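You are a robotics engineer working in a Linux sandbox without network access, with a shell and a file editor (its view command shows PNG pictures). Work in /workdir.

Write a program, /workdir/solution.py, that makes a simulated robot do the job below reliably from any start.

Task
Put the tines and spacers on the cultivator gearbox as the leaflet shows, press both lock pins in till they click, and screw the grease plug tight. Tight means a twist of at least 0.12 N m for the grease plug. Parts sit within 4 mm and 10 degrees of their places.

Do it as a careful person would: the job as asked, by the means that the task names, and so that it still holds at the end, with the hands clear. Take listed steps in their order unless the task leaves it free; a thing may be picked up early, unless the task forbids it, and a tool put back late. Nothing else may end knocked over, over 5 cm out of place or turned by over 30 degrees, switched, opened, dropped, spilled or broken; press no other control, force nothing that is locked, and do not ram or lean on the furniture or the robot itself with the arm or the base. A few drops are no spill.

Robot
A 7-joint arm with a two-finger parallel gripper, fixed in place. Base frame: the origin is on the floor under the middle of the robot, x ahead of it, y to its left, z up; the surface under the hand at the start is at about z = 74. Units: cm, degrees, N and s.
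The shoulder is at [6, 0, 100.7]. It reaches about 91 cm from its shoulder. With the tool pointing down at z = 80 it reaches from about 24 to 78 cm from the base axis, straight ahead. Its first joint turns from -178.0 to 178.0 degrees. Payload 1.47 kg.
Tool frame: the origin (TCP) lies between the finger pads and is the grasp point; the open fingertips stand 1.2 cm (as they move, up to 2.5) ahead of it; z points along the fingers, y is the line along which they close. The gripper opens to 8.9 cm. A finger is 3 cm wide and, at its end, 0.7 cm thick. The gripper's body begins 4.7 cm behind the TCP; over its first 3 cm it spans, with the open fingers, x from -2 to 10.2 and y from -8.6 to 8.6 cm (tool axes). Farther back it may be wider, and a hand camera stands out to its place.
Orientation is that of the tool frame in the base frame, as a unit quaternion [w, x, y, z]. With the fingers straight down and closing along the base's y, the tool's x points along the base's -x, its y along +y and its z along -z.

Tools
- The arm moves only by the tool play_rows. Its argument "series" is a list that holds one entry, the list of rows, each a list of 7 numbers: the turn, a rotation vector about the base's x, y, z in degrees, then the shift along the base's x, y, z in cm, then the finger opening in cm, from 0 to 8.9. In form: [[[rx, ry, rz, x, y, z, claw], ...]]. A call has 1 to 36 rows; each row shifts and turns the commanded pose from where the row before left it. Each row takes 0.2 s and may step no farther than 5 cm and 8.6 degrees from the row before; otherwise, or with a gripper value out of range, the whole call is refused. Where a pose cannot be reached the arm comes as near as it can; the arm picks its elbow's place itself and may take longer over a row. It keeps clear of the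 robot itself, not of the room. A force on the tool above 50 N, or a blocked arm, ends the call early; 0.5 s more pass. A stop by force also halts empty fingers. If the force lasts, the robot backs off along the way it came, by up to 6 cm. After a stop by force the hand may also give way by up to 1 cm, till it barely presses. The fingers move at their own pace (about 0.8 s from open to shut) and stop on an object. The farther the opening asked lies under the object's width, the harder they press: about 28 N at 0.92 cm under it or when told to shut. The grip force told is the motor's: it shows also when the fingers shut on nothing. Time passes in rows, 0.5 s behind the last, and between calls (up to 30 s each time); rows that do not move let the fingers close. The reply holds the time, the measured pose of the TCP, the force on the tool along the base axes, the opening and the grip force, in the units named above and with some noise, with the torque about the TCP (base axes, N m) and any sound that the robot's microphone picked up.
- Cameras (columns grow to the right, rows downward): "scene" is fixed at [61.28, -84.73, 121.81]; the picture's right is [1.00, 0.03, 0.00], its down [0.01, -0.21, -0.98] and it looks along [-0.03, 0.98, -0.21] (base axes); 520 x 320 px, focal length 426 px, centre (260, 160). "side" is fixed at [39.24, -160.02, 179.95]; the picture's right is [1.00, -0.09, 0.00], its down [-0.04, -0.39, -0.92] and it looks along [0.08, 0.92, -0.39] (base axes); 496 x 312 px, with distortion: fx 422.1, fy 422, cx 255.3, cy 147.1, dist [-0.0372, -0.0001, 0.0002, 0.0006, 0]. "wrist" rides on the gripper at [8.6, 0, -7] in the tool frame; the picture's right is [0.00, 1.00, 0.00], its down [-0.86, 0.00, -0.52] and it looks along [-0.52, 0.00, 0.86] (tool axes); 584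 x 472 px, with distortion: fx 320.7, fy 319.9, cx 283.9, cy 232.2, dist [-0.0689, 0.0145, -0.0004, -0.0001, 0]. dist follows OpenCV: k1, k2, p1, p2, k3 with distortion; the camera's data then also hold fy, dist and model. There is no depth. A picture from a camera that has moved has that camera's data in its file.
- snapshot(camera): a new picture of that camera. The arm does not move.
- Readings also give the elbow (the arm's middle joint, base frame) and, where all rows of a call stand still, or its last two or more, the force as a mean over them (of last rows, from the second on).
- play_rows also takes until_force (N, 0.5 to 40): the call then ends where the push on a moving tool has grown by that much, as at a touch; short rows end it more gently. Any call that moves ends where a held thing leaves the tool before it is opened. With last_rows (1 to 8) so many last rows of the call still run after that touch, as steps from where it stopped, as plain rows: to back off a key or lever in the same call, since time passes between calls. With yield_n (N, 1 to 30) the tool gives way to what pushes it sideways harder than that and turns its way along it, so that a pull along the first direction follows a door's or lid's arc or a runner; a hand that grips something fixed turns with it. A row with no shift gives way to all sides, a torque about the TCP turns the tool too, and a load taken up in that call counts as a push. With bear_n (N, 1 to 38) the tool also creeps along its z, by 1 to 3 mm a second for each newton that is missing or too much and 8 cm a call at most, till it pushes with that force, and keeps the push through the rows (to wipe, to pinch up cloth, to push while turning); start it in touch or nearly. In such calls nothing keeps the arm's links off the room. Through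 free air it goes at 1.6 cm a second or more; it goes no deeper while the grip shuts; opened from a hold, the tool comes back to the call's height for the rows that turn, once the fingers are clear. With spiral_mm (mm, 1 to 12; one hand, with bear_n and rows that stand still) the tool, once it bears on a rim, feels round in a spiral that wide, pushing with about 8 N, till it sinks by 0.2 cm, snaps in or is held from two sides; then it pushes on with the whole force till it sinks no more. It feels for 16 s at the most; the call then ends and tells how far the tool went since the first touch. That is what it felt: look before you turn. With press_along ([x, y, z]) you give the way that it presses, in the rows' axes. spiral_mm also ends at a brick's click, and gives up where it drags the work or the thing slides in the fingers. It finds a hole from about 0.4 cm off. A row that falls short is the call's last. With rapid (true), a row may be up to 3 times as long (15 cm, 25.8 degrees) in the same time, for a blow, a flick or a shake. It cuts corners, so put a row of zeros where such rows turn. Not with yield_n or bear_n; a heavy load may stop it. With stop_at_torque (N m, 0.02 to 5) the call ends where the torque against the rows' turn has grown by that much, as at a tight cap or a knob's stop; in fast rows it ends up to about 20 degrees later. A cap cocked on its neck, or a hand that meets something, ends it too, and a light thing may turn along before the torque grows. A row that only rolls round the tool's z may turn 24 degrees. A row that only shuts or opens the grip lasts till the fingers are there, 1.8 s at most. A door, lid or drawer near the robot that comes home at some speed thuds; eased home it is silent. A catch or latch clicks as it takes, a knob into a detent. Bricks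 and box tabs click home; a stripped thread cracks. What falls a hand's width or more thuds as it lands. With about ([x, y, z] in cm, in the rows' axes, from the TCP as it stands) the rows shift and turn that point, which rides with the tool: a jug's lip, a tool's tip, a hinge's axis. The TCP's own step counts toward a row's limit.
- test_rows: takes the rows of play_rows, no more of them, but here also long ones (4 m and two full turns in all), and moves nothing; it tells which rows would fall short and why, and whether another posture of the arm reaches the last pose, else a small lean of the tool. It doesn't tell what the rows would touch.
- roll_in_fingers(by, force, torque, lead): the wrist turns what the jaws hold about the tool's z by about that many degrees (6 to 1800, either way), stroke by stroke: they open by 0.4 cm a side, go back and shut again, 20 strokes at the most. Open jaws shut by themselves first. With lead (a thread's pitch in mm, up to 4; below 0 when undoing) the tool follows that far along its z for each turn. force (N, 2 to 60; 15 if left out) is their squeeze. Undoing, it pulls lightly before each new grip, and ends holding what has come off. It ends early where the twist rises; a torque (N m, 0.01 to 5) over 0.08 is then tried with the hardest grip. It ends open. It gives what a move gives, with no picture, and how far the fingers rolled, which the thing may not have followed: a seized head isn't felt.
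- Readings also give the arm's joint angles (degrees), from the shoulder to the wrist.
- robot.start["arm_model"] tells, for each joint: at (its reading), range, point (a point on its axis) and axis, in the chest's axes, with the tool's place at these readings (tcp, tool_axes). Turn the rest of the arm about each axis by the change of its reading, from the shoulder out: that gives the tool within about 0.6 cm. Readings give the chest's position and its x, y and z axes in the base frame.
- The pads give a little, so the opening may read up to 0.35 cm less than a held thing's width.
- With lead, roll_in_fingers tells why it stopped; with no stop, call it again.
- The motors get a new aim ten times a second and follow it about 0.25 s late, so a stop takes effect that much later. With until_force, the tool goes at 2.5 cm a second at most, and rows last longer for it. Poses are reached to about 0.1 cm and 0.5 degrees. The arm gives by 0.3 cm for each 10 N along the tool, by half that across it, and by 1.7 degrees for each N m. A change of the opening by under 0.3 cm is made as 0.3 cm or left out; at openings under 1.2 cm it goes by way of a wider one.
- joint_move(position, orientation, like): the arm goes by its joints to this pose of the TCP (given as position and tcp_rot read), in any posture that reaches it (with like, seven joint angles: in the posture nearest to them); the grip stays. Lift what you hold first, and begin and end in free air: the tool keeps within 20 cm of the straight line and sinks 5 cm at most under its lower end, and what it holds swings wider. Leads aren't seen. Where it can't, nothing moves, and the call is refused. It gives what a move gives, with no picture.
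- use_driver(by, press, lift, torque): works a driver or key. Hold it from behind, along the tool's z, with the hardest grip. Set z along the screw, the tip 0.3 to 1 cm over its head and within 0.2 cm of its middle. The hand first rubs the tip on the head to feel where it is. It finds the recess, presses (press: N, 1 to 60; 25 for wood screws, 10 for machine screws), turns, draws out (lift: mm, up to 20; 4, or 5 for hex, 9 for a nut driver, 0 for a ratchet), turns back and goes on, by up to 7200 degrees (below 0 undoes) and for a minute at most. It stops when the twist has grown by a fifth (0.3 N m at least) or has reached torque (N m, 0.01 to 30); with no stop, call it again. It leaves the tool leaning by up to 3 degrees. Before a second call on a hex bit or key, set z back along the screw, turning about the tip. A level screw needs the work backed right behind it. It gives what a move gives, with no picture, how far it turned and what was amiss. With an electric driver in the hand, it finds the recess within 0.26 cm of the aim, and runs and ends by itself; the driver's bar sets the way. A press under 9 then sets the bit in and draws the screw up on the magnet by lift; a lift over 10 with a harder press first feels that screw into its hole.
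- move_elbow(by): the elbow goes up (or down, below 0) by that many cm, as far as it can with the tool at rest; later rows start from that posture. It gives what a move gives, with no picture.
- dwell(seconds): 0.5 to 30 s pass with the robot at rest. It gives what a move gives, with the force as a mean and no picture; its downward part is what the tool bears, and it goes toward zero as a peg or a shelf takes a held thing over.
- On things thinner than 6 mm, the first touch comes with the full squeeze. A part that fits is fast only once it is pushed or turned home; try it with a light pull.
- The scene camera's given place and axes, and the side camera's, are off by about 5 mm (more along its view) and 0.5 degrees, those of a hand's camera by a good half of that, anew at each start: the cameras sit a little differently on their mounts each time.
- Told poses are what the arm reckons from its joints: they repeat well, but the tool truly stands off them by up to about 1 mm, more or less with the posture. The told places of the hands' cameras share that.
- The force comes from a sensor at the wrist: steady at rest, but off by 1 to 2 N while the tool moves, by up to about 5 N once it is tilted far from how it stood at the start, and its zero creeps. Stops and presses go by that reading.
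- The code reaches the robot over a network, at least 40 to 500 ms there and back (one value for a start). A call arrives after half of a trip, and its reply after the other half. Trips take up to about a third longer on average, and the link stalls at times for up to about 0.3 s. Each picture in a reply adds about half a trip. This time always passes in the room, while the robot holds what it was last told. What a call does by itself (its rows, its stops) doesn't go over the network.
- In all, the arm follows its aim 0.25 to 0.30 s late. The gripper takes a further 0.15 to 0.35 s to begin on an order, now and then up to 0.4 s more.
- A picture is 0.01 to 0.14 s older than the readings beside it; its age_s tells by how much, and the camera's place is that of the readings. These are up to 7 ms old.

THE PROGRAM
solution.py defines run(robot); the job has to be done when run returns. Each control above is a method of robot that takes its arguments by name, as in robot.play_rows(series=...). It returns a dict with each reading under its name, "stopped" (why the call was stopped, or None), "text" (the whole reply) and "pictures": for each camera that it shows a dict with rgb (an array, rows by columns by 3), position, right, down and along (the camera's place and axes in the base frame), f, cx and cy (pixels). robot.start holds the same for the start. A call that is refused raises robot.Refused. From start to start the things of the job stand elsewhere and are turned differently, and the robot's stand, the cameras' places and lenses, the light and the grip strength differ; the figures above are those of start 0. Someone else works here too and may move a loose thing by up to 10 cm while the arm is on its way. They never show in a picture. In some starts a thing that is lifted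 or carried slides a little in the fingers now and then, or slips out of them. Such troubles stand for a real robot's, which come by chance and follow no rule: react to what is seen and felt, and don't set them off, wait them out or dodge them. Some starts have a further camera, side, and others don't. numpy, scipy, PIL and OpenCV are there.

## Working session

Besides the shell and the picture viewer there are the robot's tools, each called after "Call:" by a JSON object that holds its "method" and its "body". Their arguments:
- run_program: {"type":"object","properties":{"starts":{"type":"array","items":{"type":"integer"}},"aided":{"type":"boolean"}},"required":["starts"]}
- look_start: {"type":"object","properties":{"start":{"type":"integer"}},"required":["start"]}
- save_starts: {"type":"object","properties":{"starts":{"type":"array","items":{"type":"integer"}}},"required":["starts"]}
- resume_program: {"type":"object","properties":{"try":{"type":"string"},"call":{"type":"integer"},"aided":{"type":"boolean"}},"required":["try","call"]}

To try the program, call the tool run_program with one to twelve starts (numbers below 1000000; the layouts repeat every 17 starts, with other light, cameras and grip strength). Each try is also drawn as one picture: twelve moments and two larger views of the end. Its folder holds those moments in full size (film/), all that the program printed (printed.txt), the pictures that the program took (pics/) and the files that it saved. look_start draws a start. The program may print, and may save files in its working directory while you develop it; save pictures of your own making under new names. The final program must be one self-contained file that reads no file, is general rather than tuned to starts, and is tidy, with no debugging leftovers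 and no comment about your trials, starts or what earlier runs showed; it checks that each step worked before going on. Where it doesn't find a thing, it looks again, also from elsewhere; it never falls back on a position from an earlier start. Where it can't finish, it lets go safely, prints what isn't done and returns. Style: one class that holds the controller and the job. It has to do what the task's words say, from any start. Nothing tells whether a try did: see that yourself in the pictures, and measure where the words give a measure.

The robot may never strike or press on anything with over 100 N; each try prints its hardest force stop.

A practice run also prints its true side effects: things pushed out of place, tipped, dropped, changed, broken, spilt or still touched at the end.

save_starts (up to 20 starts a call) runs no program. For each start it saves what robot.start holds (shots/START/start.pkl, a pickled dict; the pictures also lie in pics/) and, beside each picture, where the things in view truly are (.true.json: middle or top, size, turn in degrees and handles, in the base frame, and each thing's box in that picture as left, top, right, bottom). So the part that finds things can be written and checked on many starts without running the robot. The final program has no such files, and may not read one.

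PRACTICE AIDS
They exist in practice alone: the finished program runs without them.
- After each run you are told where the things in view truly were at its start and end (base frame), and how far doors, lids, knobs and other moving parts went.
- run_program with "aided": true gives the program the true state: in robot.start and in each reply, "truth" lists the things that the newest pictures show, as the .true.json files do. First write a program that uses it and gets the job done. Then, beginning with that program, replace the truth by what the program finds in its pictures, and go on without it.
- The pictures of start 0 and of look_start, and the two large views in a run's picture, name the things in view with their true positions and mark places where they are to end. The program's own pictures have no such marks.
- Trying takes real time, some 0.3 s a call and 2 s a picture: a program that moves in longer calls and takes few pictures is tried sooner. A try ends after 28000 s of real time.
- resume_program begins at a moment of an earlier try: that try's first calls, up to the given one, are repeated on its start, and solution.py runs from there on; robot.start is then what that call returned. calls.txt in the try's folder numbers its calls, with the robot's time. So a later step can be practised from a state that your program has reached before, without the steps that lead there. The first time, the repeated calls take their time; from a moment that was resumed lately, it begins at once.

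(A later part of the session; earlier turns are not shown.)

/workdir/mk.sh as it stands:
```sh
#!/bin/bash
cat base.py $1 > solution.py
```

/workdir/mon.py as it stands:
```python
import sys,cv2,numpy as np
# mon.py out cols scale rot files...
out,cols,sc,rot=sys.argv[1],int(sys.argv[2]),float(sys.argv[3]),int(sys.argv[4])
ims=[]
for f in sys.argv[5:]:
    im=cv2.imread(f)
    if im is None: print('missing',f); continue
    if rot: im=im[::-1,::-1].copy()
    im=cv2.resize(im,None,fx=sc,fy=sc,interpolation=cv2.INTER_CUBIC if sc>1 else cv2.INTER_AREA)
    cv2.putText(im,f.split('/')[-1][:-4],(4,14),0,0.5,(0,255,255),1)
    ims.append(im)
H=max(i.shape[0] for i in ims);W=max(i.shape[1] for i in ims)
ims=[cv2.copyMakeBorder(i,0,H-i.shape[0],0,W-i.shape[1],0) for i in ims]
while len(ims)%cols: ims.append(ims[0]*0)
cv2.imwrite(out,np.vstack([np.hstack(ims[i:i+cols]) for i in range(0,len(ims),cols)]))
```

View /workdir/v/a.png

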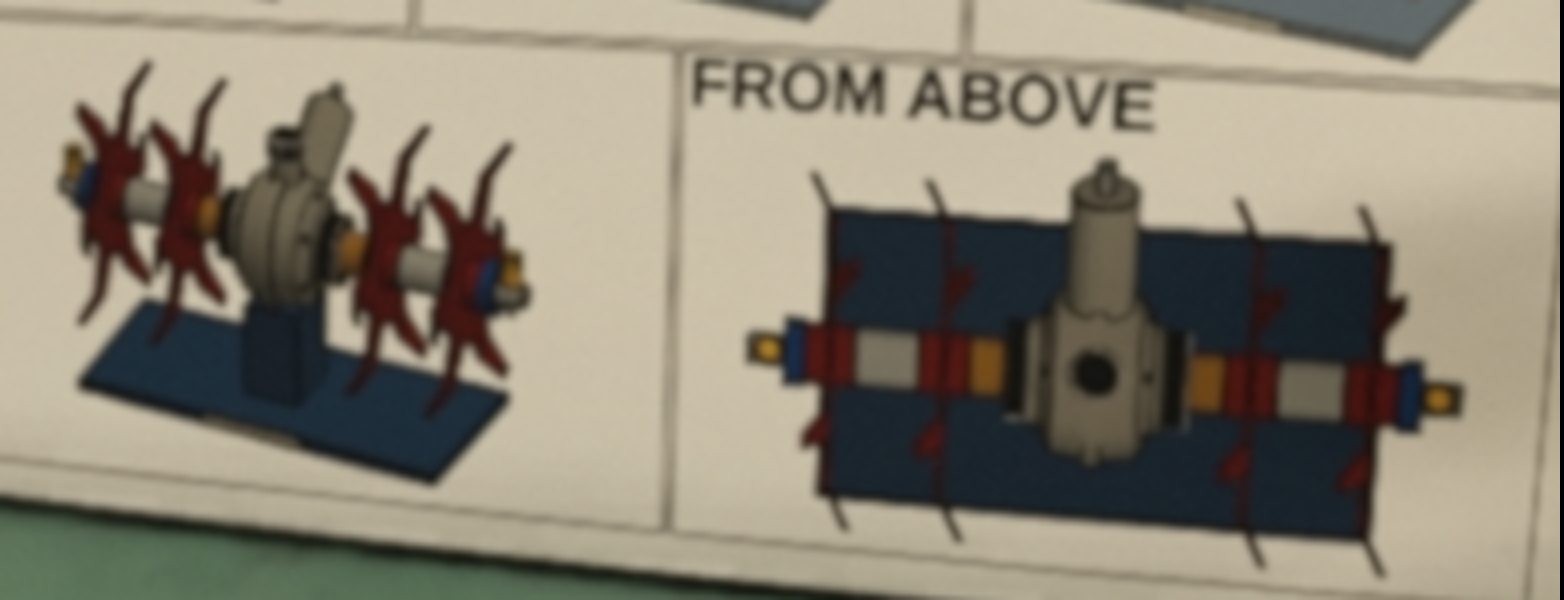

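View /workdir/v/b.png

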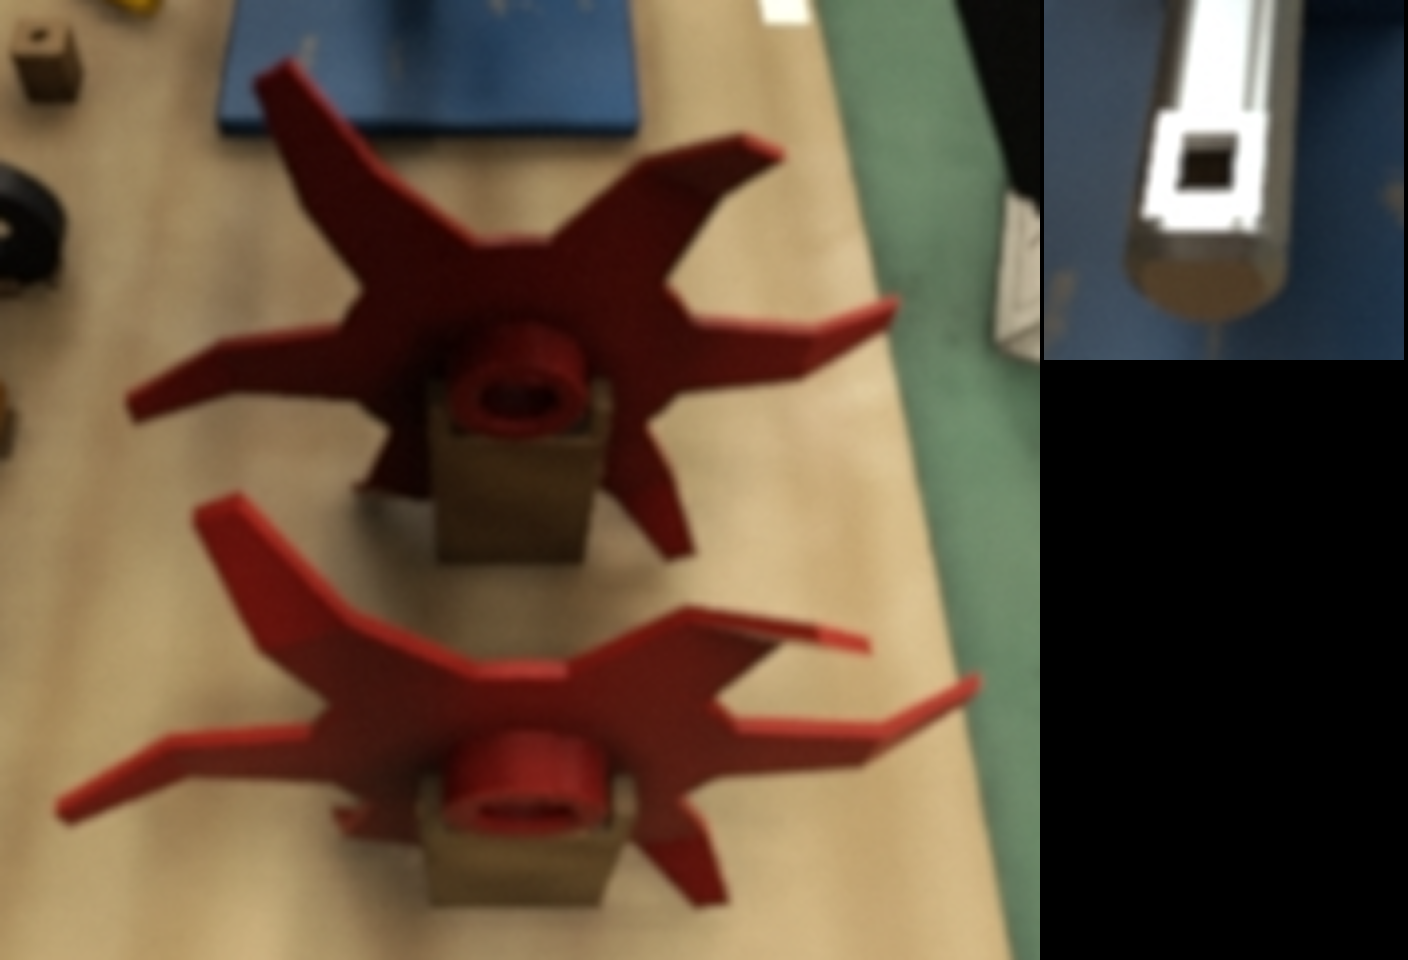

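```bash
cd /workdir; cat > base.py <<'E'
import numpy as np, cv2, pickle, json
from scipy.spatial.transform import Rotation as Rot
np.set_printoptions(suppress=True,linewidth=200)
def quat_R(q): return Rot.from_quat([q[1],q[2],q[3],q[0]]).as_matrix()
def rz(a): return Rot.from_euler('z',a,degrees=True).as_matrix()
def ry(a): return Rot.from_euler('y',a,degrees=True).as_matrix()
def rx(a): return Rot.from_euler('x',a,degrees=True).as_matrix()
def rv(v): return Rot.from_rotvec(v,degrees=True).as_matrix()
def logR(R): return Rot.from_matrix(R).as_rotvec(degrees=True)
FLIP=np.diag([1.,-1,-1])
def T(h,tilt=0,roll=0):
    # tool x at heading h; tilt>0 leans the body toward tool +x; roll>0 then leans it toward -y of the board
    return rx(roll)@rz(h)@ry(tilt)@FLIP
def swing_twist(R):
    up=-R[:,2]; ax=np.cross([0,0,1],up); n=np.linalg.norm(ax)
    lean=ax/n*np.degrees(np.arctan2(n,up[2])) if n>1e-9 else np.zeros(3)
    x=rv(-lean)@R[:,0]
    return lean,np.degrees(np.arctan2(x[1],x[0]))
def tip(w): return np.sqrt(30.25-(w/2-0.9)**2)-2.99
def things(r):
    t=r.get('truth'); return t['things'] if isinstance(t,dict) else t
def true_board(start):
    caps=[t for t in things(start) if t['name']=='dust cap']; yaw=caps[0]['yaw']+90
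    o=np.mean([c['centre'] for c in caps],0)+rz(yaw)@[0,14.45,-2.3]
    b=np.round(rz(-yaw)@o); b[2]=75
    return rz(yaw)@b,yaw
class X:
    def __init__(s,robot,o=None,yaw=None):
        s.r=robot; s.last=robot.start; s.claw=robot.start['width']; s.n=0
        if o is None: o,yaw=true_board(robot.start)
        s.o=np.array(o,float); s.B=rz(yaw); s.sh=s.B.T@(np.array([6,0,100.7])-s.o); s.cmd=None
    def bpose(s):
        return s.B.T@(np.array(s.last['position'],float)-s.o), s.B.T@quat_R(s.last['tcp_rot'])
    def reach(s,p,R):
        w=np.array(p)-24.7*R[:,2]-s.sh; a=w@R[:,2]; q=np.sqrt(max(w@w-a*a,0))
        return np.hypot(a,q-7.6)
    def rows(s,rows,**k):
        s.last=s.r.play_rows(series=[[list(map(float,r)) for r in rows]],**k); return s.last
    def go(s,p,R=None,claw=None,step=4.5,ang=8.0,hold=0,**k):
        if claw is not None: s.claw=claw
        s.claw=min(s.claw,8.9)
        p0,R0=s.cmd or s.bpose(); p=np.array(p,float); R=R0 if R is None else R
        l0,h0=swing_twist(R0); l1,h1=swing_twist(R)
        az=np.degrees(np.arctan2(p0[1]-s.sh[1],p0[0]-s.sh[0])); ref=az-s.last['joint angles'][6]
        h0=ref+(h0-ref+180)%360-180; h1=(h1+90)%360-90
        n=int(max(1,np.ceil(np.linalg.norm(p-p0)/step),np.ceil(np.hypot(np.linalg.norm(l1-l0),h1-h0)*1.05/ang)))
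        rows=[]; Rp=R0
        for i in range(1,n+1):
            Rn=rv(l0+(l1-l0)*i/n)@rz(h0+(h1-h0)*i/n)@FLIP
            rows.append(list(s.B@logR(Rn@Rp.T))+list(s.B@(p-p0)/n)+[s.claw]); Rp=Rn
        rows+=[[0]*6+[s.claw]]*hold
        for i in range(0,len(rows),36):
            s.rows(rows[i:i+36],**k)
            if s.last['stopped']: print('STOP',s.last['stopped']); break
        pe,Re=s.bpose(); s.err=(pe-p,logR(Re@R.T))
        if np.linalg.norm(pe-p)>0.4 and not s.last['stopped'] and not k: print('SHORT',p,pe.round(2),'reach',s.reach(p,R).round(1))
        return s.last
    def grip(s,w,n=1):
        s.claw=w; return s.rows([[0]*6+[w]]*n)
    def show(s,tag=''):
        p,R=s.bpose(); l,h=swing_twist(R)
        print(tag,'t',s.last['time_s'],'p',p.round(2),'lean',l[:2].round(1),'h',round(h,1),'F',(s.B.T@s.last['wrist_force']).round(1),'T',(s.B.T@s.last['wrist_torque']).round(2),'w',s.last['width'],s.last['grasp_force'],'j',np.round(s.last['joint angles']).astype(int),'D',s.reach(p,R).round(1),s.last['stopped'] or '')
    def snap(s,name,cam='wrist'):
        r=s.r.snapshot(camera=cam); pic=r['pictures'][cam]
        pickle.dump({'pic':pic,'pos':s.last['position'],'rot':s.last['tcp_rot'],'truth':things(r) if 'truth' in r else None,'o':s.o,'B':s.B,'width':s.last['width'],'j':s.last['joint angles']},open(name+'.pkl','wb'))
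        cv2.imwrite(name+'.png',pic['rgb'][:,:,::-1]); s.truth=things(r) if 'truth' in r else []; return r
    def tell(s,*names):
        for t in s.truth:
            if any(n in t['name'] for n in names):
                print('   ',t['name'],(s.B.T@(np.array(t['centre'])-s.o)).round(2),t['yaw']-logR(s.B)[2].round(),t['tilt'],t['size'])
E
cat > e3.py <<'E'
def run(robot):
    x=X(robot)
    print(x.o,x.sh)
    seen={}
    def v(n,p,R):
        x.go(p,R,hold=2); x.snap(n)
        for t in x.truth: seen[(t['name'],tuple(t['centre']))]=t
    v('a0',[0,-12,38],T(90,-31))
    v('a1',[-22,-8,28],T(90,-31))
    v('a2',[22,-8,28],T(90,-31))
    v('a3',[12,-8,26],T(0,-10,20))
    v('a4',[0,-14,24],T(90,-45))
    v('a5',[0,-2,26],T(90,-20))
    v('a6',[-12,-8,26],T(180,-10,20))
    x.truth=seen.values(); x.tell('pin','plug','leaf')
E
./mk.sh e3.py
```

```text
(no output)
```

Call:
{"method": "run_program", "body": {"starts": [7,9,10], "aided": true}}

```text
start 7: the program ran to its end; ended at 23 s after 14 calls; force stops 0; side effects: none; picture: runs/005_start7/film.png
truly, at the start (base frame, cm): dust cap middle [22.0, 55.2, 77.3], turned -135.0 degrees; short spacer middle [17.7, 59.4, 76.3], turned -135.0 degrees; star tine middle [26.5, 72.4, 82.7], turned 45.0 degrees; long spacer middle [13.0, 64.2, 76.3], turned -135.0 degrees; star tine middle [20.1, 78.8, 82.7], turned 45.0 degrees; end collar middle [8.3, 68.8, 76.7], turned -135.0 degrees; dust cap middle [48.1, 29.0, 77.3], turned -135.0 degrees; short spacer middle [52.4, 24.8, 76.3], turned -135.0 degrees; star tine middle [65.4, 33.5, 82.7], turned 45.0 degrees; long spacer middle [57.1, 20.1, 76.3], turned -135.0 degrees; star tine middle [71.7, 27.2, 82.7], turned 45.0 degrees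; end collar middle [61.8, 15.4, 76.7], turned -135.0 degrees; lock pin middle [26.7, 44.3, 75.6], turned 29.0 degrees; lock pin middle [53.4, 59.7, 75.6], turned -27.0 degrees; grease plug middle [37.2, 39.7, 76.1], turned 114.0 degrees
truly, at the end (base frame, cm): dust cap middle [22.0, 55.2, 77.3], turned -135.0 degrees; short spacer middle [17.7, 59.4, 76.3], turned -135.0 degrees; star tine middle [26.5, 72.4, 82.7], turned 45.0 degrees; long spacer middle [13.0, 64.2, 76.3], turned -135.0 degrees; star tine middle [20.1, 78.8, 82.7], turned 45.0 degrees; end collar middle [8.3, 68.8, 76.7], turned -135.0 degrees; dust cap middle [48.1, 29.0, 77.3], turned -135.0 degrees; short spacer middle [52.4, 24.8, 76.3], turned -135.0 degrees; star tine middle [65.4, 33.5, 82.7], turned 45.0 degrees; long spacer middle [57.1, 20.1, 76.3], turned -135.0 degrees; star tine middle [71.7, 27.2, 82.7], turned 45.0 degrees; end collar middle [61.8, 15.4, 76.7], turned -135.0 degrees; lock pin middle [26.7, 44.3, 75.6], turned 29.0 degrees; lock pin middle [53.4, 59.7, 75.6], turned -27.0 degrees; cultivator gearbox middle [45.3, 52.3, 83.6], turned -45.0 degrees; tine kit board middle [42.8, 49.9, 78.3], turned -45.0 degrees
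[45.254834   52.32590181 75.        ] [  9.24264069 -64.75735931  25.7       ]
    lock pin [ -7.45 -18.8    0.6 ] 74.0 90 [1.3, 1.3, 4.1]
    grease plug [  3.23 -14.62   1.1 ] 159.0 0 [2.5, 2.5, 2.2]
    lock pin [ 0.55 10.97  0.6 ] 18.0 90 [1.3, 1.3, 4.1]

start 9: the program ran to its end; ended at 24 s after 14 calls; force stops 0; side effects: none; picture: runs/005_start9/film.png
truly, at the start (base frame, cm): dust cap middle [14.9, 41.1, 77.3], turned -135.0 degrees; short spacer middle [10.7, 45.3, 76.3], turned -135.0 degrees; star tine middle [19.4, 58.3, 82.7], turned 45.0 degrees; long spacer middle [5.9, 50.0, 76.3], turned -135.0 degrees; star tine middle [13.0, 64.7, 82.7], turned 45.0 degrees; end collar middle [1.2, 54.7, 76.7], turned -135.0 degrees; dust cap middle [41.1, 14.9, 77.3], turned -135.0 degrees; short spacer middle [45.3, 10.7, 76.3], turned -135.0 degrees; star tine middle [58.3, 19.4, 82.7], turned 45.0 degrees; long spacer middle [50.0, 5.9, 76.3], turned -135.0 degrees; star tine middle [64.7, 13.0, 82.7], turned 45.0 degrees; end collar middle [54.7, 1.2, 76.7], turned -135.0 degrees; lock pin middle [29.1, 21.2, 75.6], turned 27.0 degrees; grease plug middle [38.9, 20.9, 76.1], turned 22.0 degrees; cultivator gearbox middle [38.2, 38.2, 83.6], turned -45.0 degrees
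truly, at the end (base frame, cm): dust cap middle [14.9, 41.1, 77.3], turned -135.0 degrees; short spacer middle [10.7, 45.3, 76.3], turned -135.0 degrees; star tine middle [19.4, 58.3, 82.7], turned 45.0 degrees; long spacer middle [5.9, 50.0, 76.3], turned -135.0 degrees; star tine middle [13.0, 64.7, 82.7], turned 45.0 degrees; end collar middle [1.2, 54.7, 76.7], turned -135.0 degrees; dust cap middle [41.1, 14.9, 77.3], turned -135.0 degrees; short spacer middle [45.3, 10.7, 76.3], turned -135.0 degrees; star tine middle [58.3, 19.4, 82.7], turned 45.0 degrees; long spacer middle [50.0, 5.9, 76.3], turned -135.0 degrees; star tine middle [64.7, 13.0, 82.7], turned 45.0 degrees; lock pin middle [17.2, 31.5, 75.6], turned 79.0 degrees; grease plug middle [38.9, 20.9, 76.1], turned 22.0 degrees; cultivator gearbox middle [38.2, 38.2, 83.6], turned -45.0 degrees; tine kit board middle [35.7, 35.7, 78.3], turned -45.0 degrees; tine leaflet middle [57.7, 63.1, 87.3], turned -35.0 degrees
[38.18376618 38.18376618 75.        ] [  4.24264069 -49.75735931  25.7       ]
    lock pin [-10.11 -19.56   0.6 ] 124.0 90 [1.3, 1.3, 4.1]
    lock pin [  5.59 -18.43   0.6 ] 72.0 90 [1.3, 1.3, 4.1]
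    grease plug [ 12.73 -11.72   1.1 ] 67.0 0 [2.5, 2.5, 2.2]
    tine leaflet [-3.82 31.42 12.3 ] 10.0 0 [42.0, 19.3, 26.5]

start 10: the program ran to its end; ended at 29 s after 14 calls; force stops 0; side effects: none; picture: runs/005_start10/film.png
truly, at the start (base frame, cm): dust cap middle [11.4, 44.6, 77.3], turned -135.0 degrees; short spacer middle [7.1, 48.8, 76.3], turned -135.0 degrees; star tine middle [15.9, 61.8, 82.7], turned 45.0 degrees; long spacer middle [2.4, 53.6, 76.3], turned -135.0 degrees; star tine middle [9.5, 68.2, 82.7], turned 45.0 degrees; end collar middle [-2.3, 58.2, 76.7], turned -135.0 degrees; dust cap middle [37.5, 18.4, 77.3], turned -135.0 degrees; short spacer middle [41.8, 14.2, 76.3], turned -135.0 degrees; star tine middle [54.8, 22.9, 82.7], turned 45.0 degrees; long spacer middle [46.5, 9.4, 76.3], turned -135.0 degrees; star tine middle [61.1, 16.6, 82.7], turned 45.0 degrees; end collar middle [51.2, 4.8, 76.7], turned -135.0 degrees; lock pin middle [27.3, 25.2, 75.6], turned 5.0 degrees; grease plug middle [27.3, 32.4, 76.1], turned -98.0 degrees; cultivator gearbox middle [34.7, 41.7, 83.6], turned -45.0 degrees; tine kit board middle [32.2, 39.2, 78.3], turned -45.0 degrees
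truly, at the end (base frame, cm): dust cap middle [11.4, 44.6, 77.3], turned -135.0 degrees; short spacer middle [7.1, 48.8, 76.3], turned -135.0 degrees; star tine middle [15.9, 61.8, 82.7], turned 45.0 degrees; long spacer middle [2.4, 53.6, 76.3], turned -135.0 degrees; star tine middle [9.5, 68.2, 82.7], turned 45.0 degrees; end collar middle [-2.3, 58.2, 76.7], turned -135.0 degrees; dust cap middle [37.5, 18.4, 77.3], turned -135.0 degrees; short spacer middle [41.8, 14.2, 76.3], turned -135.0 degrees; star tine middle [54.8, 22.9, 82.7], turned 45.0 degrees; long spacer middle [46.5, 9.4, 76.3], turned -135.0 degrees; star tine middle [61.1, 16.6, 82.7], turned 45.0 degrees; end collar middle [51.2, 4.8, 76.7], turned -135.0 degrees; lock pin middle [19.2, 34.4, 75.6], turned 87.0 degrees; grease plug middle [27.3, 32.4, 76.1], turned -98.0 degrees; cultivator gearbox middle [34.7, 41.7, 83.6], turned -45.0 degrees; tine kit board middle [32.2, 39.2, 78.3], turned -45.0 degrees
[34.64823228 41.71930009 75.        ] [  9.24264069 -49.75735931  25.7       ]
    lock pin [ -5.75 -16.1    0.6 ] 132.0 90 [1.3, 1.3, 4.1]
    lock pin [  6.48 -16.88   0.6 ] 50.0 90 [1.3, 1.3, 4.1]
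    grease plug [  1.39 -11.79   1.1 ] -53.0 0 [2.5, 2.5, 2.2]
```

```bash
cd /workdir; R=runs/005_start7; python3 mon.py v/a.png 3 1 0 $R/a{0,1,2,3,4,5}.png
```

```text
(no output)
```

View /workdir/v/a.png

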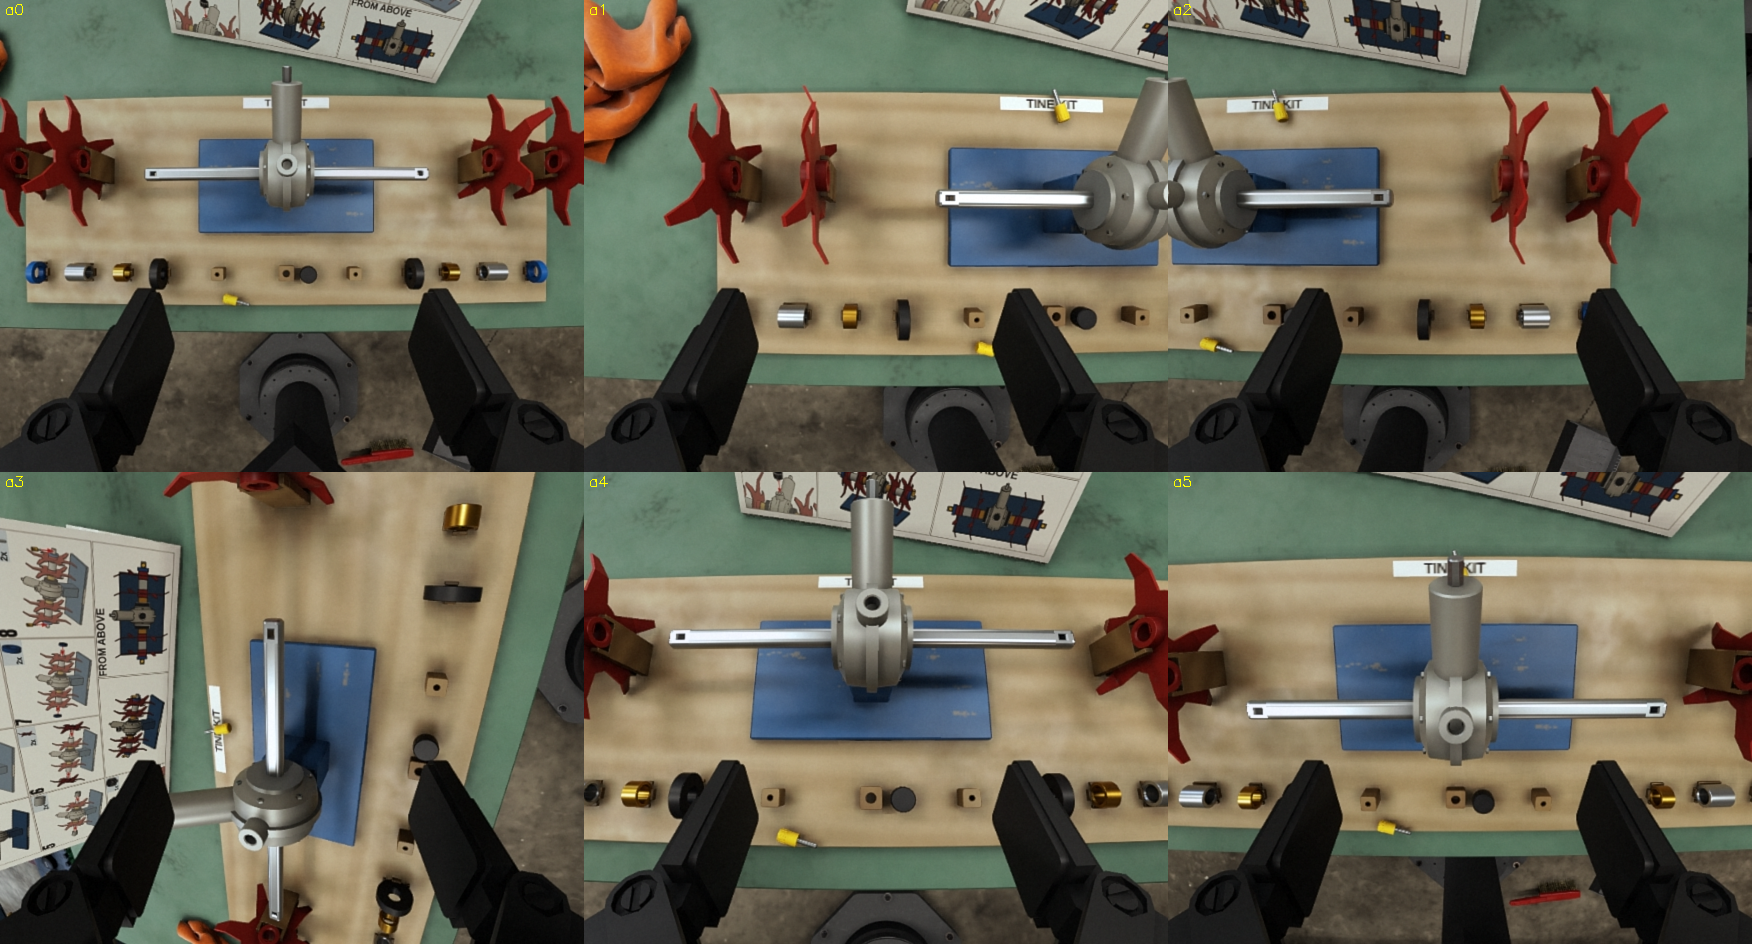

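```bash
cd /workdir; ls runs; cat > geo.py <<'E'
from base import *
from scipy.optimize import least_squares
def load(f):
    d=pickle.load(open(f,'rb')); p=d['pic']; B=d['B']; o=d['o']
    C=B.T@np.array([p['right'],p['down'],p['along']]).T
    U,_,Vt=np.linalg.svd(C); C=U@Vt
    d['C']=C; d['c']=B.T@(p['position']-o)
    d['K']=np.array([[p['f'],0,p['cx']],[0,p.get('fy',p['f']),p['cy']],[0,0,1]]); d['D']=np.array(p.get('dist',np.zeros(5)),float)
    d['p']=B.T@(np.array(d['pos'])-o); d['R']=B.T@quat_R(d['rot']); d['rgb']=p['rgb']
    return d
def cam(d,cal=None):
    if cal is None: return d['c'],d['C']
    return d['c']+d['C']@cal[:3], d['C']@rv(cal[3:6])
def proj(d,P,cal=None):
    c,C=cam(d,cal); Q=(np.atleast_2d(P)-c)@C
    return cv2.projectPoints(Q.astype(float),np.zeros(3),np.zeros(3),d['K'],d['D'])[0][:,0]
def ray(d,uv,cal=None):
    c,C=cam(d,cal); n=cv2.undistortPoints(np.array(uv,float).reshape(-1,1,2),d['K'],d['D'])[:,0]
    v=np.c_[n,np.ones(len(n))]@C.T
    return c,v/np.linalg.norm(v,axis=1)[:,None]
def hit(d,uv,axis,val,cal=None):
    c,v=ray(d,uv,cal); return c+v*((val-c[axis])/v[:,axis])[:,None]
def tri(obs,cal=None):
    A=np.zeros((3,3));b=np.zeros(3)
    for d,uv in obs:
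        c,v=ray(d,uv,cal); M=np.eye(3)-np.outer(v[0],v[0]); A+=M;b+=M@c
    return np.linalg.solve(A,b)
E
python3 - <<'E'
from geo import *
D={n:load(f'runs/005_start7/{n}.pkl') for n in ['a0','a1','a2','a3','a4','a5','a6']}
for n,d in D.items():
    print(n,(d['R'].T@(d['c']-d['p'])).round(3),(d['R'].T@d['C'])[:,2].round(4),d['pic']['age_s'])
def t(name,*o): print(name,tri([(D[n],(u,v)) for n,u,v in o]).round(2))
t('holeL',('a0',154,173),('a1',950-584,198),('a4',680-584,636-472),('a5',1257-1168,710-472))
t('holeR',('a0',419,173),('a2',1378-1168,197),('a4',1062-584,636-472),('a5',1655-1168,710-472),('a3',272,633-472))
t('plug',('a0',287,164),('a4',872-584,603-472),('a5',1455-1168,726-472),('a3',253,839-472))
t('blkL',('a0',217,274),('a1',974-584,320),('a4',770-584,798-472),('a5',1368-1168,804-472))
t('blkR',('a0',355,274),('a1',1143-584,320),('a4',972-584,798-472),('a5',1543-1168,804-472),('a3',436,688-472))
t('blkC',('a0',286,273),('a1',1057-584,317),('a4',871-584,798-472),('a5',1455-1168,800-472))
t('plateFL',('a0',199,139),('a1',949-584,148),('a4',758-584,621-472),('a5',1333-1168,625-472))
t('plateNL',('a0',199,232),('a1',948-584,265),('a4',751-584,737-472),('a5',1341-1168,750-472))
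t('plateNR',('a0',374,232),('a2',1380-1168,265),('a4',991-584,737-472),('a5',1571-1168,750-472))
t('inputtip',('a0',287,66),('a5',1455-1168,560-472))
E
```

```text
003_start0
004_start0
005_start10
005_start7
005_start9
a0 [ 8.609  0.022 -7.106] [-0.5177  0.001   0.8556] 0.023
a1 [ 8.571 -0.008 -7.133] [-0.5174  0.0013  0.8557] 0.019
a2 [ 8.612 -0.008 -7.095] [-0.5189  0.0011  0.8548] 0.013
a3 [ 8.695  0.043 -7.103] [-0.5164 -0.0001  0.8563] 0.04
a4 [ 8.647  0.02  -7.086] [-0.5167  0.001   0.8562] 0.034
a5 [ 8.59  -0.014 -7.113] [-0.5166  0.0009  0.8562] 0.021
a6 [ 8.643 -0.04  -7.097] [-0.5185 -0.0003  0.8551] 0.014
holeL [-15.15  -1.42  11.64]
holeR [15.84 -1.55 11.66]
plug [ 0.27 -1.59 16.25]
blkL [ -9.71 -14.51   1.99]
blkR [ 10.3  -14.54   2.65]
blkC [  0.38 -14.39   1.5 ]
plateFL [-12.62   5.54   1.13]
plateNL [-12.58  -8.27   1.02]
plateNR [13.5  -8.31  1.08]
inputtip [ 0.33  8.02 17.57]
```

```bash
cd /workdir; cat > z1.py <<'E'
from geo import *
import sys
P=np.array([[-15.5,-1.5,11.7],[15.5,-1.5,11.7],[0,-1.5,16.3],[-10,-14.5,2.3],[0,-14.5,1.3],[10,-14.5,2.3],[-13,-8.5,1],[13,5.5,1]])
rows=[]
for f in sys.argv[1:]:
    d=load(f); r=[]
    for uv in proj(d,P):
        im=cv2.getRectSubPix(d['rgb'],(36,36),tuple(map(float,np.clip(uv,0,[583,471]))))
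        r.append(cv2.resize(im,None,fx=5,fy=5,interpolation=cv2.INTER_CUBIC))
    rows.append(np.hstack(r))
cv2.imwrite('v/a.png',np.vstack(rows)[:,:,::-1])
E
python3 z1.py runs/005_start7/a{3,4,5}.pkl runs/005_start9/a{4,6}.pkl runs/005_start10/a4.pkl
```

```text
(no output)
```

View /workdir/v/a.png

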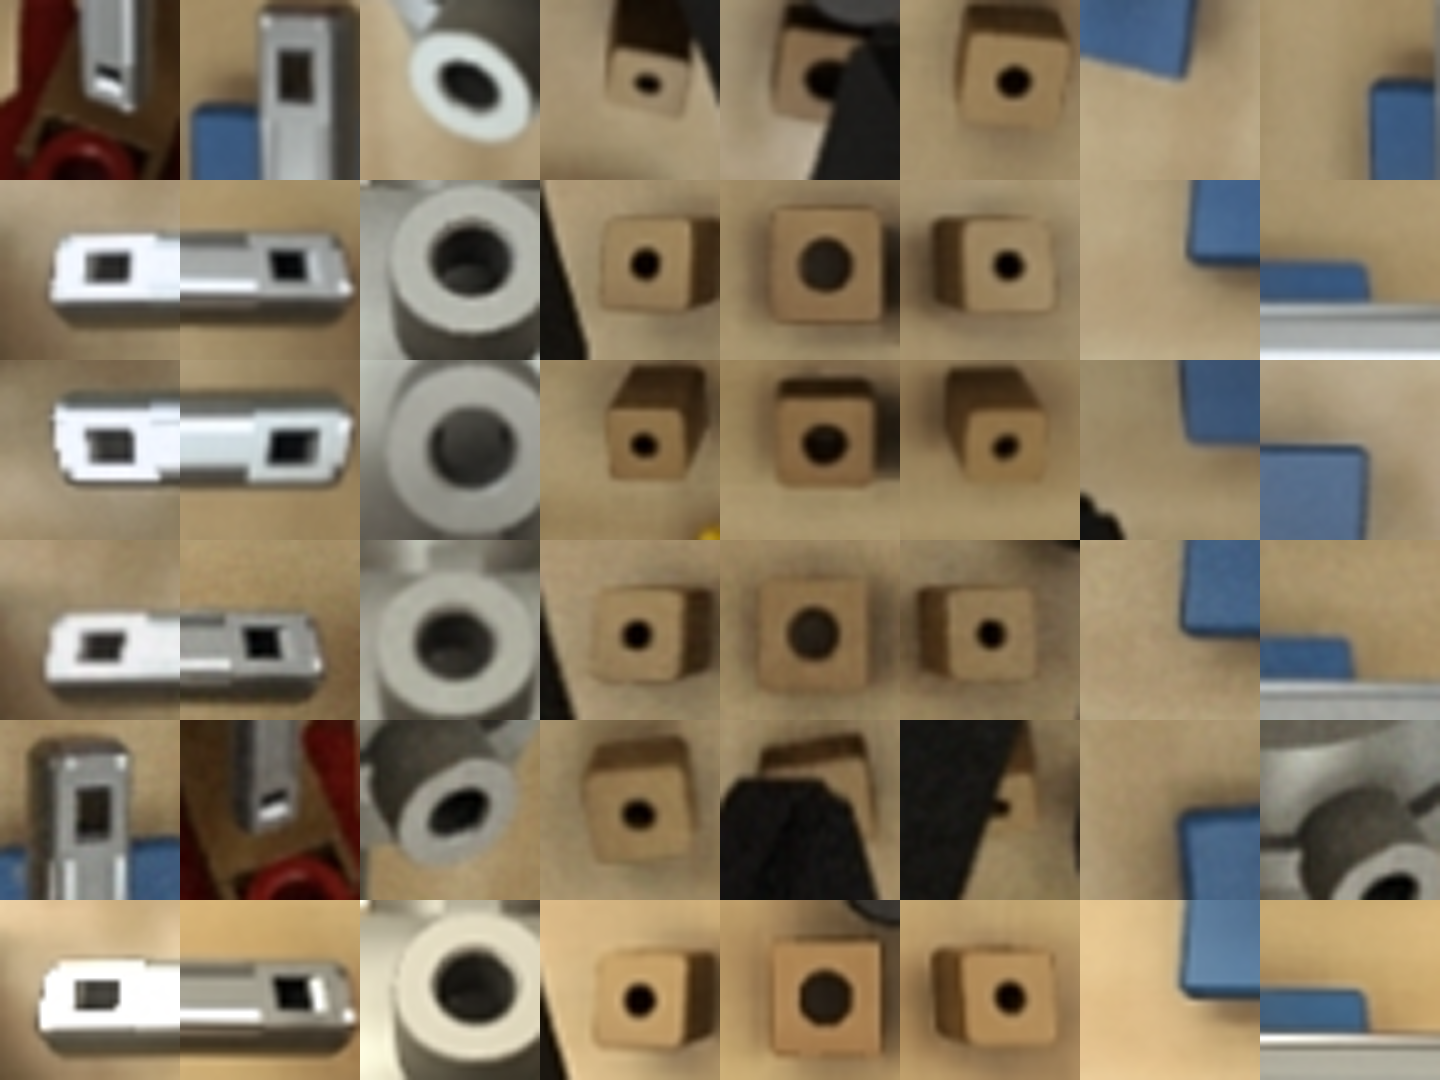

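```bash
cd /workdir; cat >> geo.py <<'E'
from scipy import ndimage as ndi
def sample(d,P,cal=None,img=None):
    sh=P.shape[:-1]; uv=proj(d,P.reshape(-1,3),cal).astype(np.float32)
    img=d['rgb'].astype(np.float32) if img is None else img
    if len(sh)==1: sh=(1,)+sh
    return cv2.remap(img,uv[:,0].reshape(sh),uv[:,1].reshape(sh),cv2.INTER_CUBIC,borderValue=0)
def ortho(d,c,half,res,cal=None,u=(1,0,0),v=(0,1,0)):
    hx,hy=(half,half) if np.isscalar(half) else half
    a=np.arange(-round(hx/res),round(hx/res)+1)*res; b=np.arange(-round(hy/res),round(hy/res)+1)*res
    P=np.array(c,float)+a[None,:,None]*np.array(u,float)+b[:,None,None]*np.array(v,float)
    return sample(d,P,cal),P
def find_hole(d,c,ax,ay,square,rim,cal=None,search=0.7):
    res=0.04
    uv=proj(d,c,cal)[0]
    if not(12<uv[0]<572 and 12<uv[1]<460): return None
    im,P=ortho(d,c,search+max(ax,ay)+rim+0.1,res,cal); g=im.mean(2)
    n=int((max(ax,ay)+rim)/res)+1; yy,xx=np.mgrid[-n:n+1,-n:n+1]*res
    sd=np.maximum(abs(xx)-ax,abs(yy)-ay) if square else np.hypot(xx,yy)-ax
    t=(sd>0).astype(np.float32); t=cv2.GaussianBlur(t,(0,0),1.2); m=(sd<rim).astype(np.float32)
    sc=np.nan_to_num(cv2.matchTemplate(g,t,cv2.TM_CCOEFF_NORMED,mask=m),nan=0,posinf=0,neginf=0)
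    j,i=np.unravel_index(sc.argmax(),sc.shape); q=P[j+n,i+n].copy(); score=sc.max()
    th=np.arange(32)*np.pi/16; e=np.c_[np.cos(th),np.sin(th),0*th]
    r0=1/np.maximum(abs(e[:,0])/ax,abs(e[:,1])/ay) if square else np.full(32,ax)
    dr=np.linspace(-0.2,0.2,41)
    for it in range(3):
        s=sample(d,q+e[:,None]*(r0[:,None]+dr)[...,None],cal).mean(2)
        gr=np.maximum(np.gradient(s,axis=1),0)**3; off=(gr*dr).sum(1)/(gr.sum(1)+1e-9)
        A=np.c_[e[:,:2],np.ones(32),np.cos(2*th)]; x=np.linalg.lstsq(A,off,rcond=None)[0]; q[:2]+=x[:2]
    return q,score,np.std(off-A@x),ax+x[2]+x[3],ay+x[2]-x[3]
E
cat > ba.py <<'E'
from geo import *
import glob,sys
LM=np.array([[-15.5,-1.5,11.7],[15.5,-1.5,11.7],[0,-1.5,16.3],[-10,-14.5,2.3],[0,-14.5,1.3],[10,-14.5,2.3]])
SH=[(0.42,0.3,1,0.3)]*2+[(0.56,0.56,0,0.4),(0.32,0.32,0,0.4),(0.56,0.56,0,0.4),(0.32,0.32,0,0.4)]
runs=sys.argv[1:]; obs=[]
for k,r in enumerate(runs):
    for f in sorted(glob.glob(r+'/*.pkl')):
        d=load(f)
        for i,(c,s) in enumerate(zip(LM,SH)):
            v=d['c']-c; v/=np.linalg.norm(v)
            if v[2]<0.72 or (i<2 and abs(v[0])>0.3): continue
            h=find_hole(d,c,*s)
            if h is None: continue
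            ok=h[1]>0.8 and h[2]<0.035
            if ok: obs.append((k,f,d,i,proj(d,h[0])[0],h))
for i in range(6): print(i,len([o for o in obs if o[3]==i]),np.median([o[5][3:] for o in obs if o[3]==i],0).round(3))
n=len(runs)
def res(x):
    L=x[:18].reshape(6,3); cal=x[18:18+6*n].reshape(n,6); bo=x[18+6*n:].reshape(n,4); out=[]
    for k,f,d,i,uv,h in obs:
        P=rz(bo[k,3])@L[i]+bo[k,:3]
        out.append((proj(d,P,cal[k])[0]-uv)*np.linalg.norm(P-d['c'])/d['K'][0,0]/0.03)
    return np.r_[np.ravel(out),(cal/[.3,.3,.3,.4,.4,.4]).ravel(),(bo/[.07,.07,.07,.1]).ravel()]
r=least_squares(res,np.r_[LM.ravel(),np.zeros(10*n)],loss='soft_l1')
x=r.x; print(x[:18].reshape(6,3).round(3)); print(x[18:18+6*n].reshape(n,6).round(2)); print(x[18+6*n:].reshape(n,4).round(2))
e=r.fun[:2*len(obs)].reshape(-1,2)*0.3
print('rms mm',np.sqrt((e**2).mean()))
if n<4:
  for f in sorted(set(o[1] for o in obs)): print(f,' '.join(f'{o[3]}:({a[0]:.2f},{a[1]:.2f})' for o,a in zip(obs,e) if o[1]==f))
E
python3 ba.py runs/005_start7 runs/005_start9 runs/005_start10
```

```text
0 6 [0.388 0.273]
1 6 [0.391 0.281]
2 9 [0.544 0.546]
3 21 [0.297 0.295]
4 15 [0.538 0.534]
5 18 [0.301 0.292]
[[-15.563  -1.525  11.753]
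 [ 15.534  -1.505  11.614]
 [  0.     -1.486  16.37 ]
 [-10.004 -14.507   2.343]
 [ -0.003 -14.502   1.251]
 [ 10.001 -14.498   2.353]]
[[-0.14  0.03  0.01 -0.25 -0.32 -0.08]
 [-0.1  -0.25 -0.16 -0.2  -0.04  0.05]
 [-0.35 -0.31  0.32 -0.18  0.13  0.08]]
[[ 0.02 -0.08  0.02  0.01]
 [-0.06 -0.01 -0.05 -0.01]
 [ 0.03  0.11  0.02  0.  ]]
rms mm 0.1302785801179184
runs/005_start10/a0.pkl 2:(0.03,0.06) 3:(-0.05,0.10) 4:(0.20,0.06) 5:(0.06,0.15)
runs/005_start10/a1.pkl 0:(-0.14,-0.05) 3:(-0.17,-0.09) 5:(-0.06,-0.09)
runs/005_start10/a2.pkl 1:(-0.36,-0.10) 3:(-0.06,-0.08) 4:(-0.07,-0.05) 5:(-0.05,-0.05)
runs/005_start10/a3.pkl 1:(-0.02,-0.30) 3:(0.17,0.04) 4:(0.18,0.07) 5:(0.03,-0.03)
runs/005_start10/a4.pkl 2:(0.14,0.17) 3:(0.11,-0.05) 4:(-0.04,-0.04) 5:(0.03,-0.10)
runs/005_start10/a5.pkl 2:(-0.22,0.12) 3:(0.10,0.02) 4:(0.03,-0.02) 5:(-0.11,0.02)
runs/005_start10/a6.pkl 0:(0.07,0.21) 3:(0.08,0.05)
runs/005_start7/a0.pkl 2:(0.12,-0.27) 3:(0.13,0.05) 4:(0.22,-0.06) 5:(0.08,0.01)
runs/005_start7/a1.pkl 0:(-0.04,-0.11) 3:(0.12,-0.14) 4:(-0.09,-0.17) 5:(-0.08,0.00)
runs/005_start7/a2.pkl 1:(-0.04,-0.00) 3:(-0.09,0.03) 4:(-0.02,0.01) 5:(0.05,0.03)
runs/005_start7/a3.pkl 1:(0.02,-0.05) 3:(-0.07,0.38) 5:(-0.22,0.22)
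runs/005_start7/a4.pkl 2:(0.12,0.05) 3:(0.04,0.10) 4:(0.04,0.00) 5:(-0.14,0.19)
runs/005_start7/a5.pkl 2:(-0.07,0.02) 3:(0.28,-0.04) 4:(0.00,-0.05) 5:(0.08,0.06)
runs/005_start7/a6.pkl 0:(-0.25,-0.06) 3:(-0.12,-0.13)
runs/005_start9/a0.pkl 2:(-0.23,-0.13) 3:(-0.26,0.22) 4:(-0.26,0.02) 5:(-0.23,0.12)
runs/005_start9/a1.pkl 0:(-0.11,0.30) 3:(-0.06,0.07) 4:(-0.05,0.15) 5:(0.25,-0.04)
runs/005_start9/a2.pkl 1:(-0.06,0.04) 3:(0.06,-0.09) 4:(-0.04,0.05) 5:(0.11,-0.03)
runs/005_start9/a3.pkl 1:(0.09,-0.06) 3:(-0.05,-0.10) 5:(0.16,-0.08)
runs/005_start9/a4.pkl 2:(-0.05,-0.04) 3:(-0.12,-0.13) 4:(-0.04,-0.10) 5:(-0.17,-0.13)
runs/005_start9/a5.pkl 2:(0.08,-0.02) 3:(0.19,-0.08) 4:(0.26,-0.01) 5:(0.32,-0.04)
runs/005_start9/a6.pkl 0:(0.29,0.18) 3:(-0.03,0.07)
```

```bash
cd /workdir; python3 - <<'E'
s=open('base.py').read()
s=s.replace("b=np.round(rz(-yaw)@o); b[2]=75","b=np.round(rz(-yaw)@o); b[2]=75; b[1]-=1.5")
open('base.py','w').write(s)
E
cat > e4.py <<'E'
ZS=11.0
def ring(x,s,name,x0,dia,th,off,lean,face):
    h=0 if s>0 else 180
    c=np.array([s*x0,-13,dia/2]); R=T(h,lean)
    g=np.array([-off,0,tip(dia)-0.6])   # ring centre in tool frame
    p=c-R@g
    x.go(p+[0,0,17],R,claw=dia+1.6); x.go(p+[0,0,3],R); x.snap(name+'_pre')
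    x.go(p,R,until_force=8); x.show(name+' at')
    x.grip(dia-1.0); x.show(name+' gripped')
    x.go(p+[0,0,5],R,step=2); x.snap(name+'_held'); x.tell(name)
    x.go(p+[0,0,15],R)
    R2=T(h,lean,25); q=lambda xx:np.array([s*xx,0,ZS])-R2@g
    x.go(q(17.6+th/2)+[0,-5,5],R2); x.go(q(17.6+th/2),R2,hold=2); x.show(name+' front'); x.snap(name+'_front')
    x.go(q(14.5+th/2),R2,until_force=6,step=0.4); x.show(name+' on'); 
    x.go(q(face-0.6+th/2),R2,until_force=8,step=0.5); x.show(name+' home'); x.snap(name+'_home'); x.tell(name)
    pp,RR=x.bpose(); print('   centre by arm',(pp+RR@g).round(2))
    x.grip(dia+1.2); x.go(pp-R2[:,2]*5+[s*1,0,0],R2); x.snap(name+'_left'); x.tell(name)
    x.go([s*17,-8,22],R2)
def tine(x,s,name,x0,face):
    c=np.array([s*x0,2.4,7.65]); R=T(90,-60)
    g=np.array([0,0,tip(0.3)+1.9]); p=c-R@g
    x.go([s*17,-10,24],R,claw=2.0); x.go([p[0],-12,22],R); x.go(p-R[:,2]*8,R); x.snap(name+'_pre0'); x.go(p-R[:,2]*3,R); x.snap(name+'_pre')
    x.go(p,R,until_force=8); x.show(name+' at')
    x.grip(0); x.show(name+' gripped'); x.snap(name+'_grip')
    x.go(p+[0,0,7],R,step=1.5); x.show(name+' lifted'); x.snap(name+'_held'); x.tell('tine')
    q=lambda xx:np.array([s*xx,0,ZS])-R@g
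    x.go([s*18.8,p[1],p[2]+7],R,step=2.5); x.go(q(18.8),R,hold=2,step=2); x.show(name+' front'); x.snap(name+'_front')
    x.go(q(15),R,until_force=6,step=0.4); x.show(name+' on'); 
    x.go(q(face-0.6+1.2),R,until_force=8,step=0.5); x.show(name+' home'); x.snap(name+'_home'); x.tell('tine')
    pp,RR=x.bpose(); print('   centre by arm',(pp+RR@g).round(2))
    x.grip(1.6); x.go(pp-R[:,2]*9,R); x.snap(name+'_left'); x.tell('tine')
    x.go([s*17,-12,24],R)
def run(robot):
    x=X(robot)
    x.go([10,-10,32],T(0,0,20))
    s=1
    ring(x,s,'cap',18.5,4.6,1.2,0.95,0,3.2)
    ring(x,s,'short',24.5,2.7,1.6,0.85,0,4.4)
    tine(x,s,'t1',27.5,6.0)
    x.go([17,-10,26],T(0,0,20))
    ring(x,s,'long',31.25,2.7,3.0,1.2,0,8.4)
    tine(x,s,'t2',36.5,11.4)
    x.go([20,-10,26],T(0,0,20))
    ring(x,s,'collar',37.8,3.4,1.0,1.1,10,13.8)
E
./mk.sh e4.py
```

```text
(no output)
```

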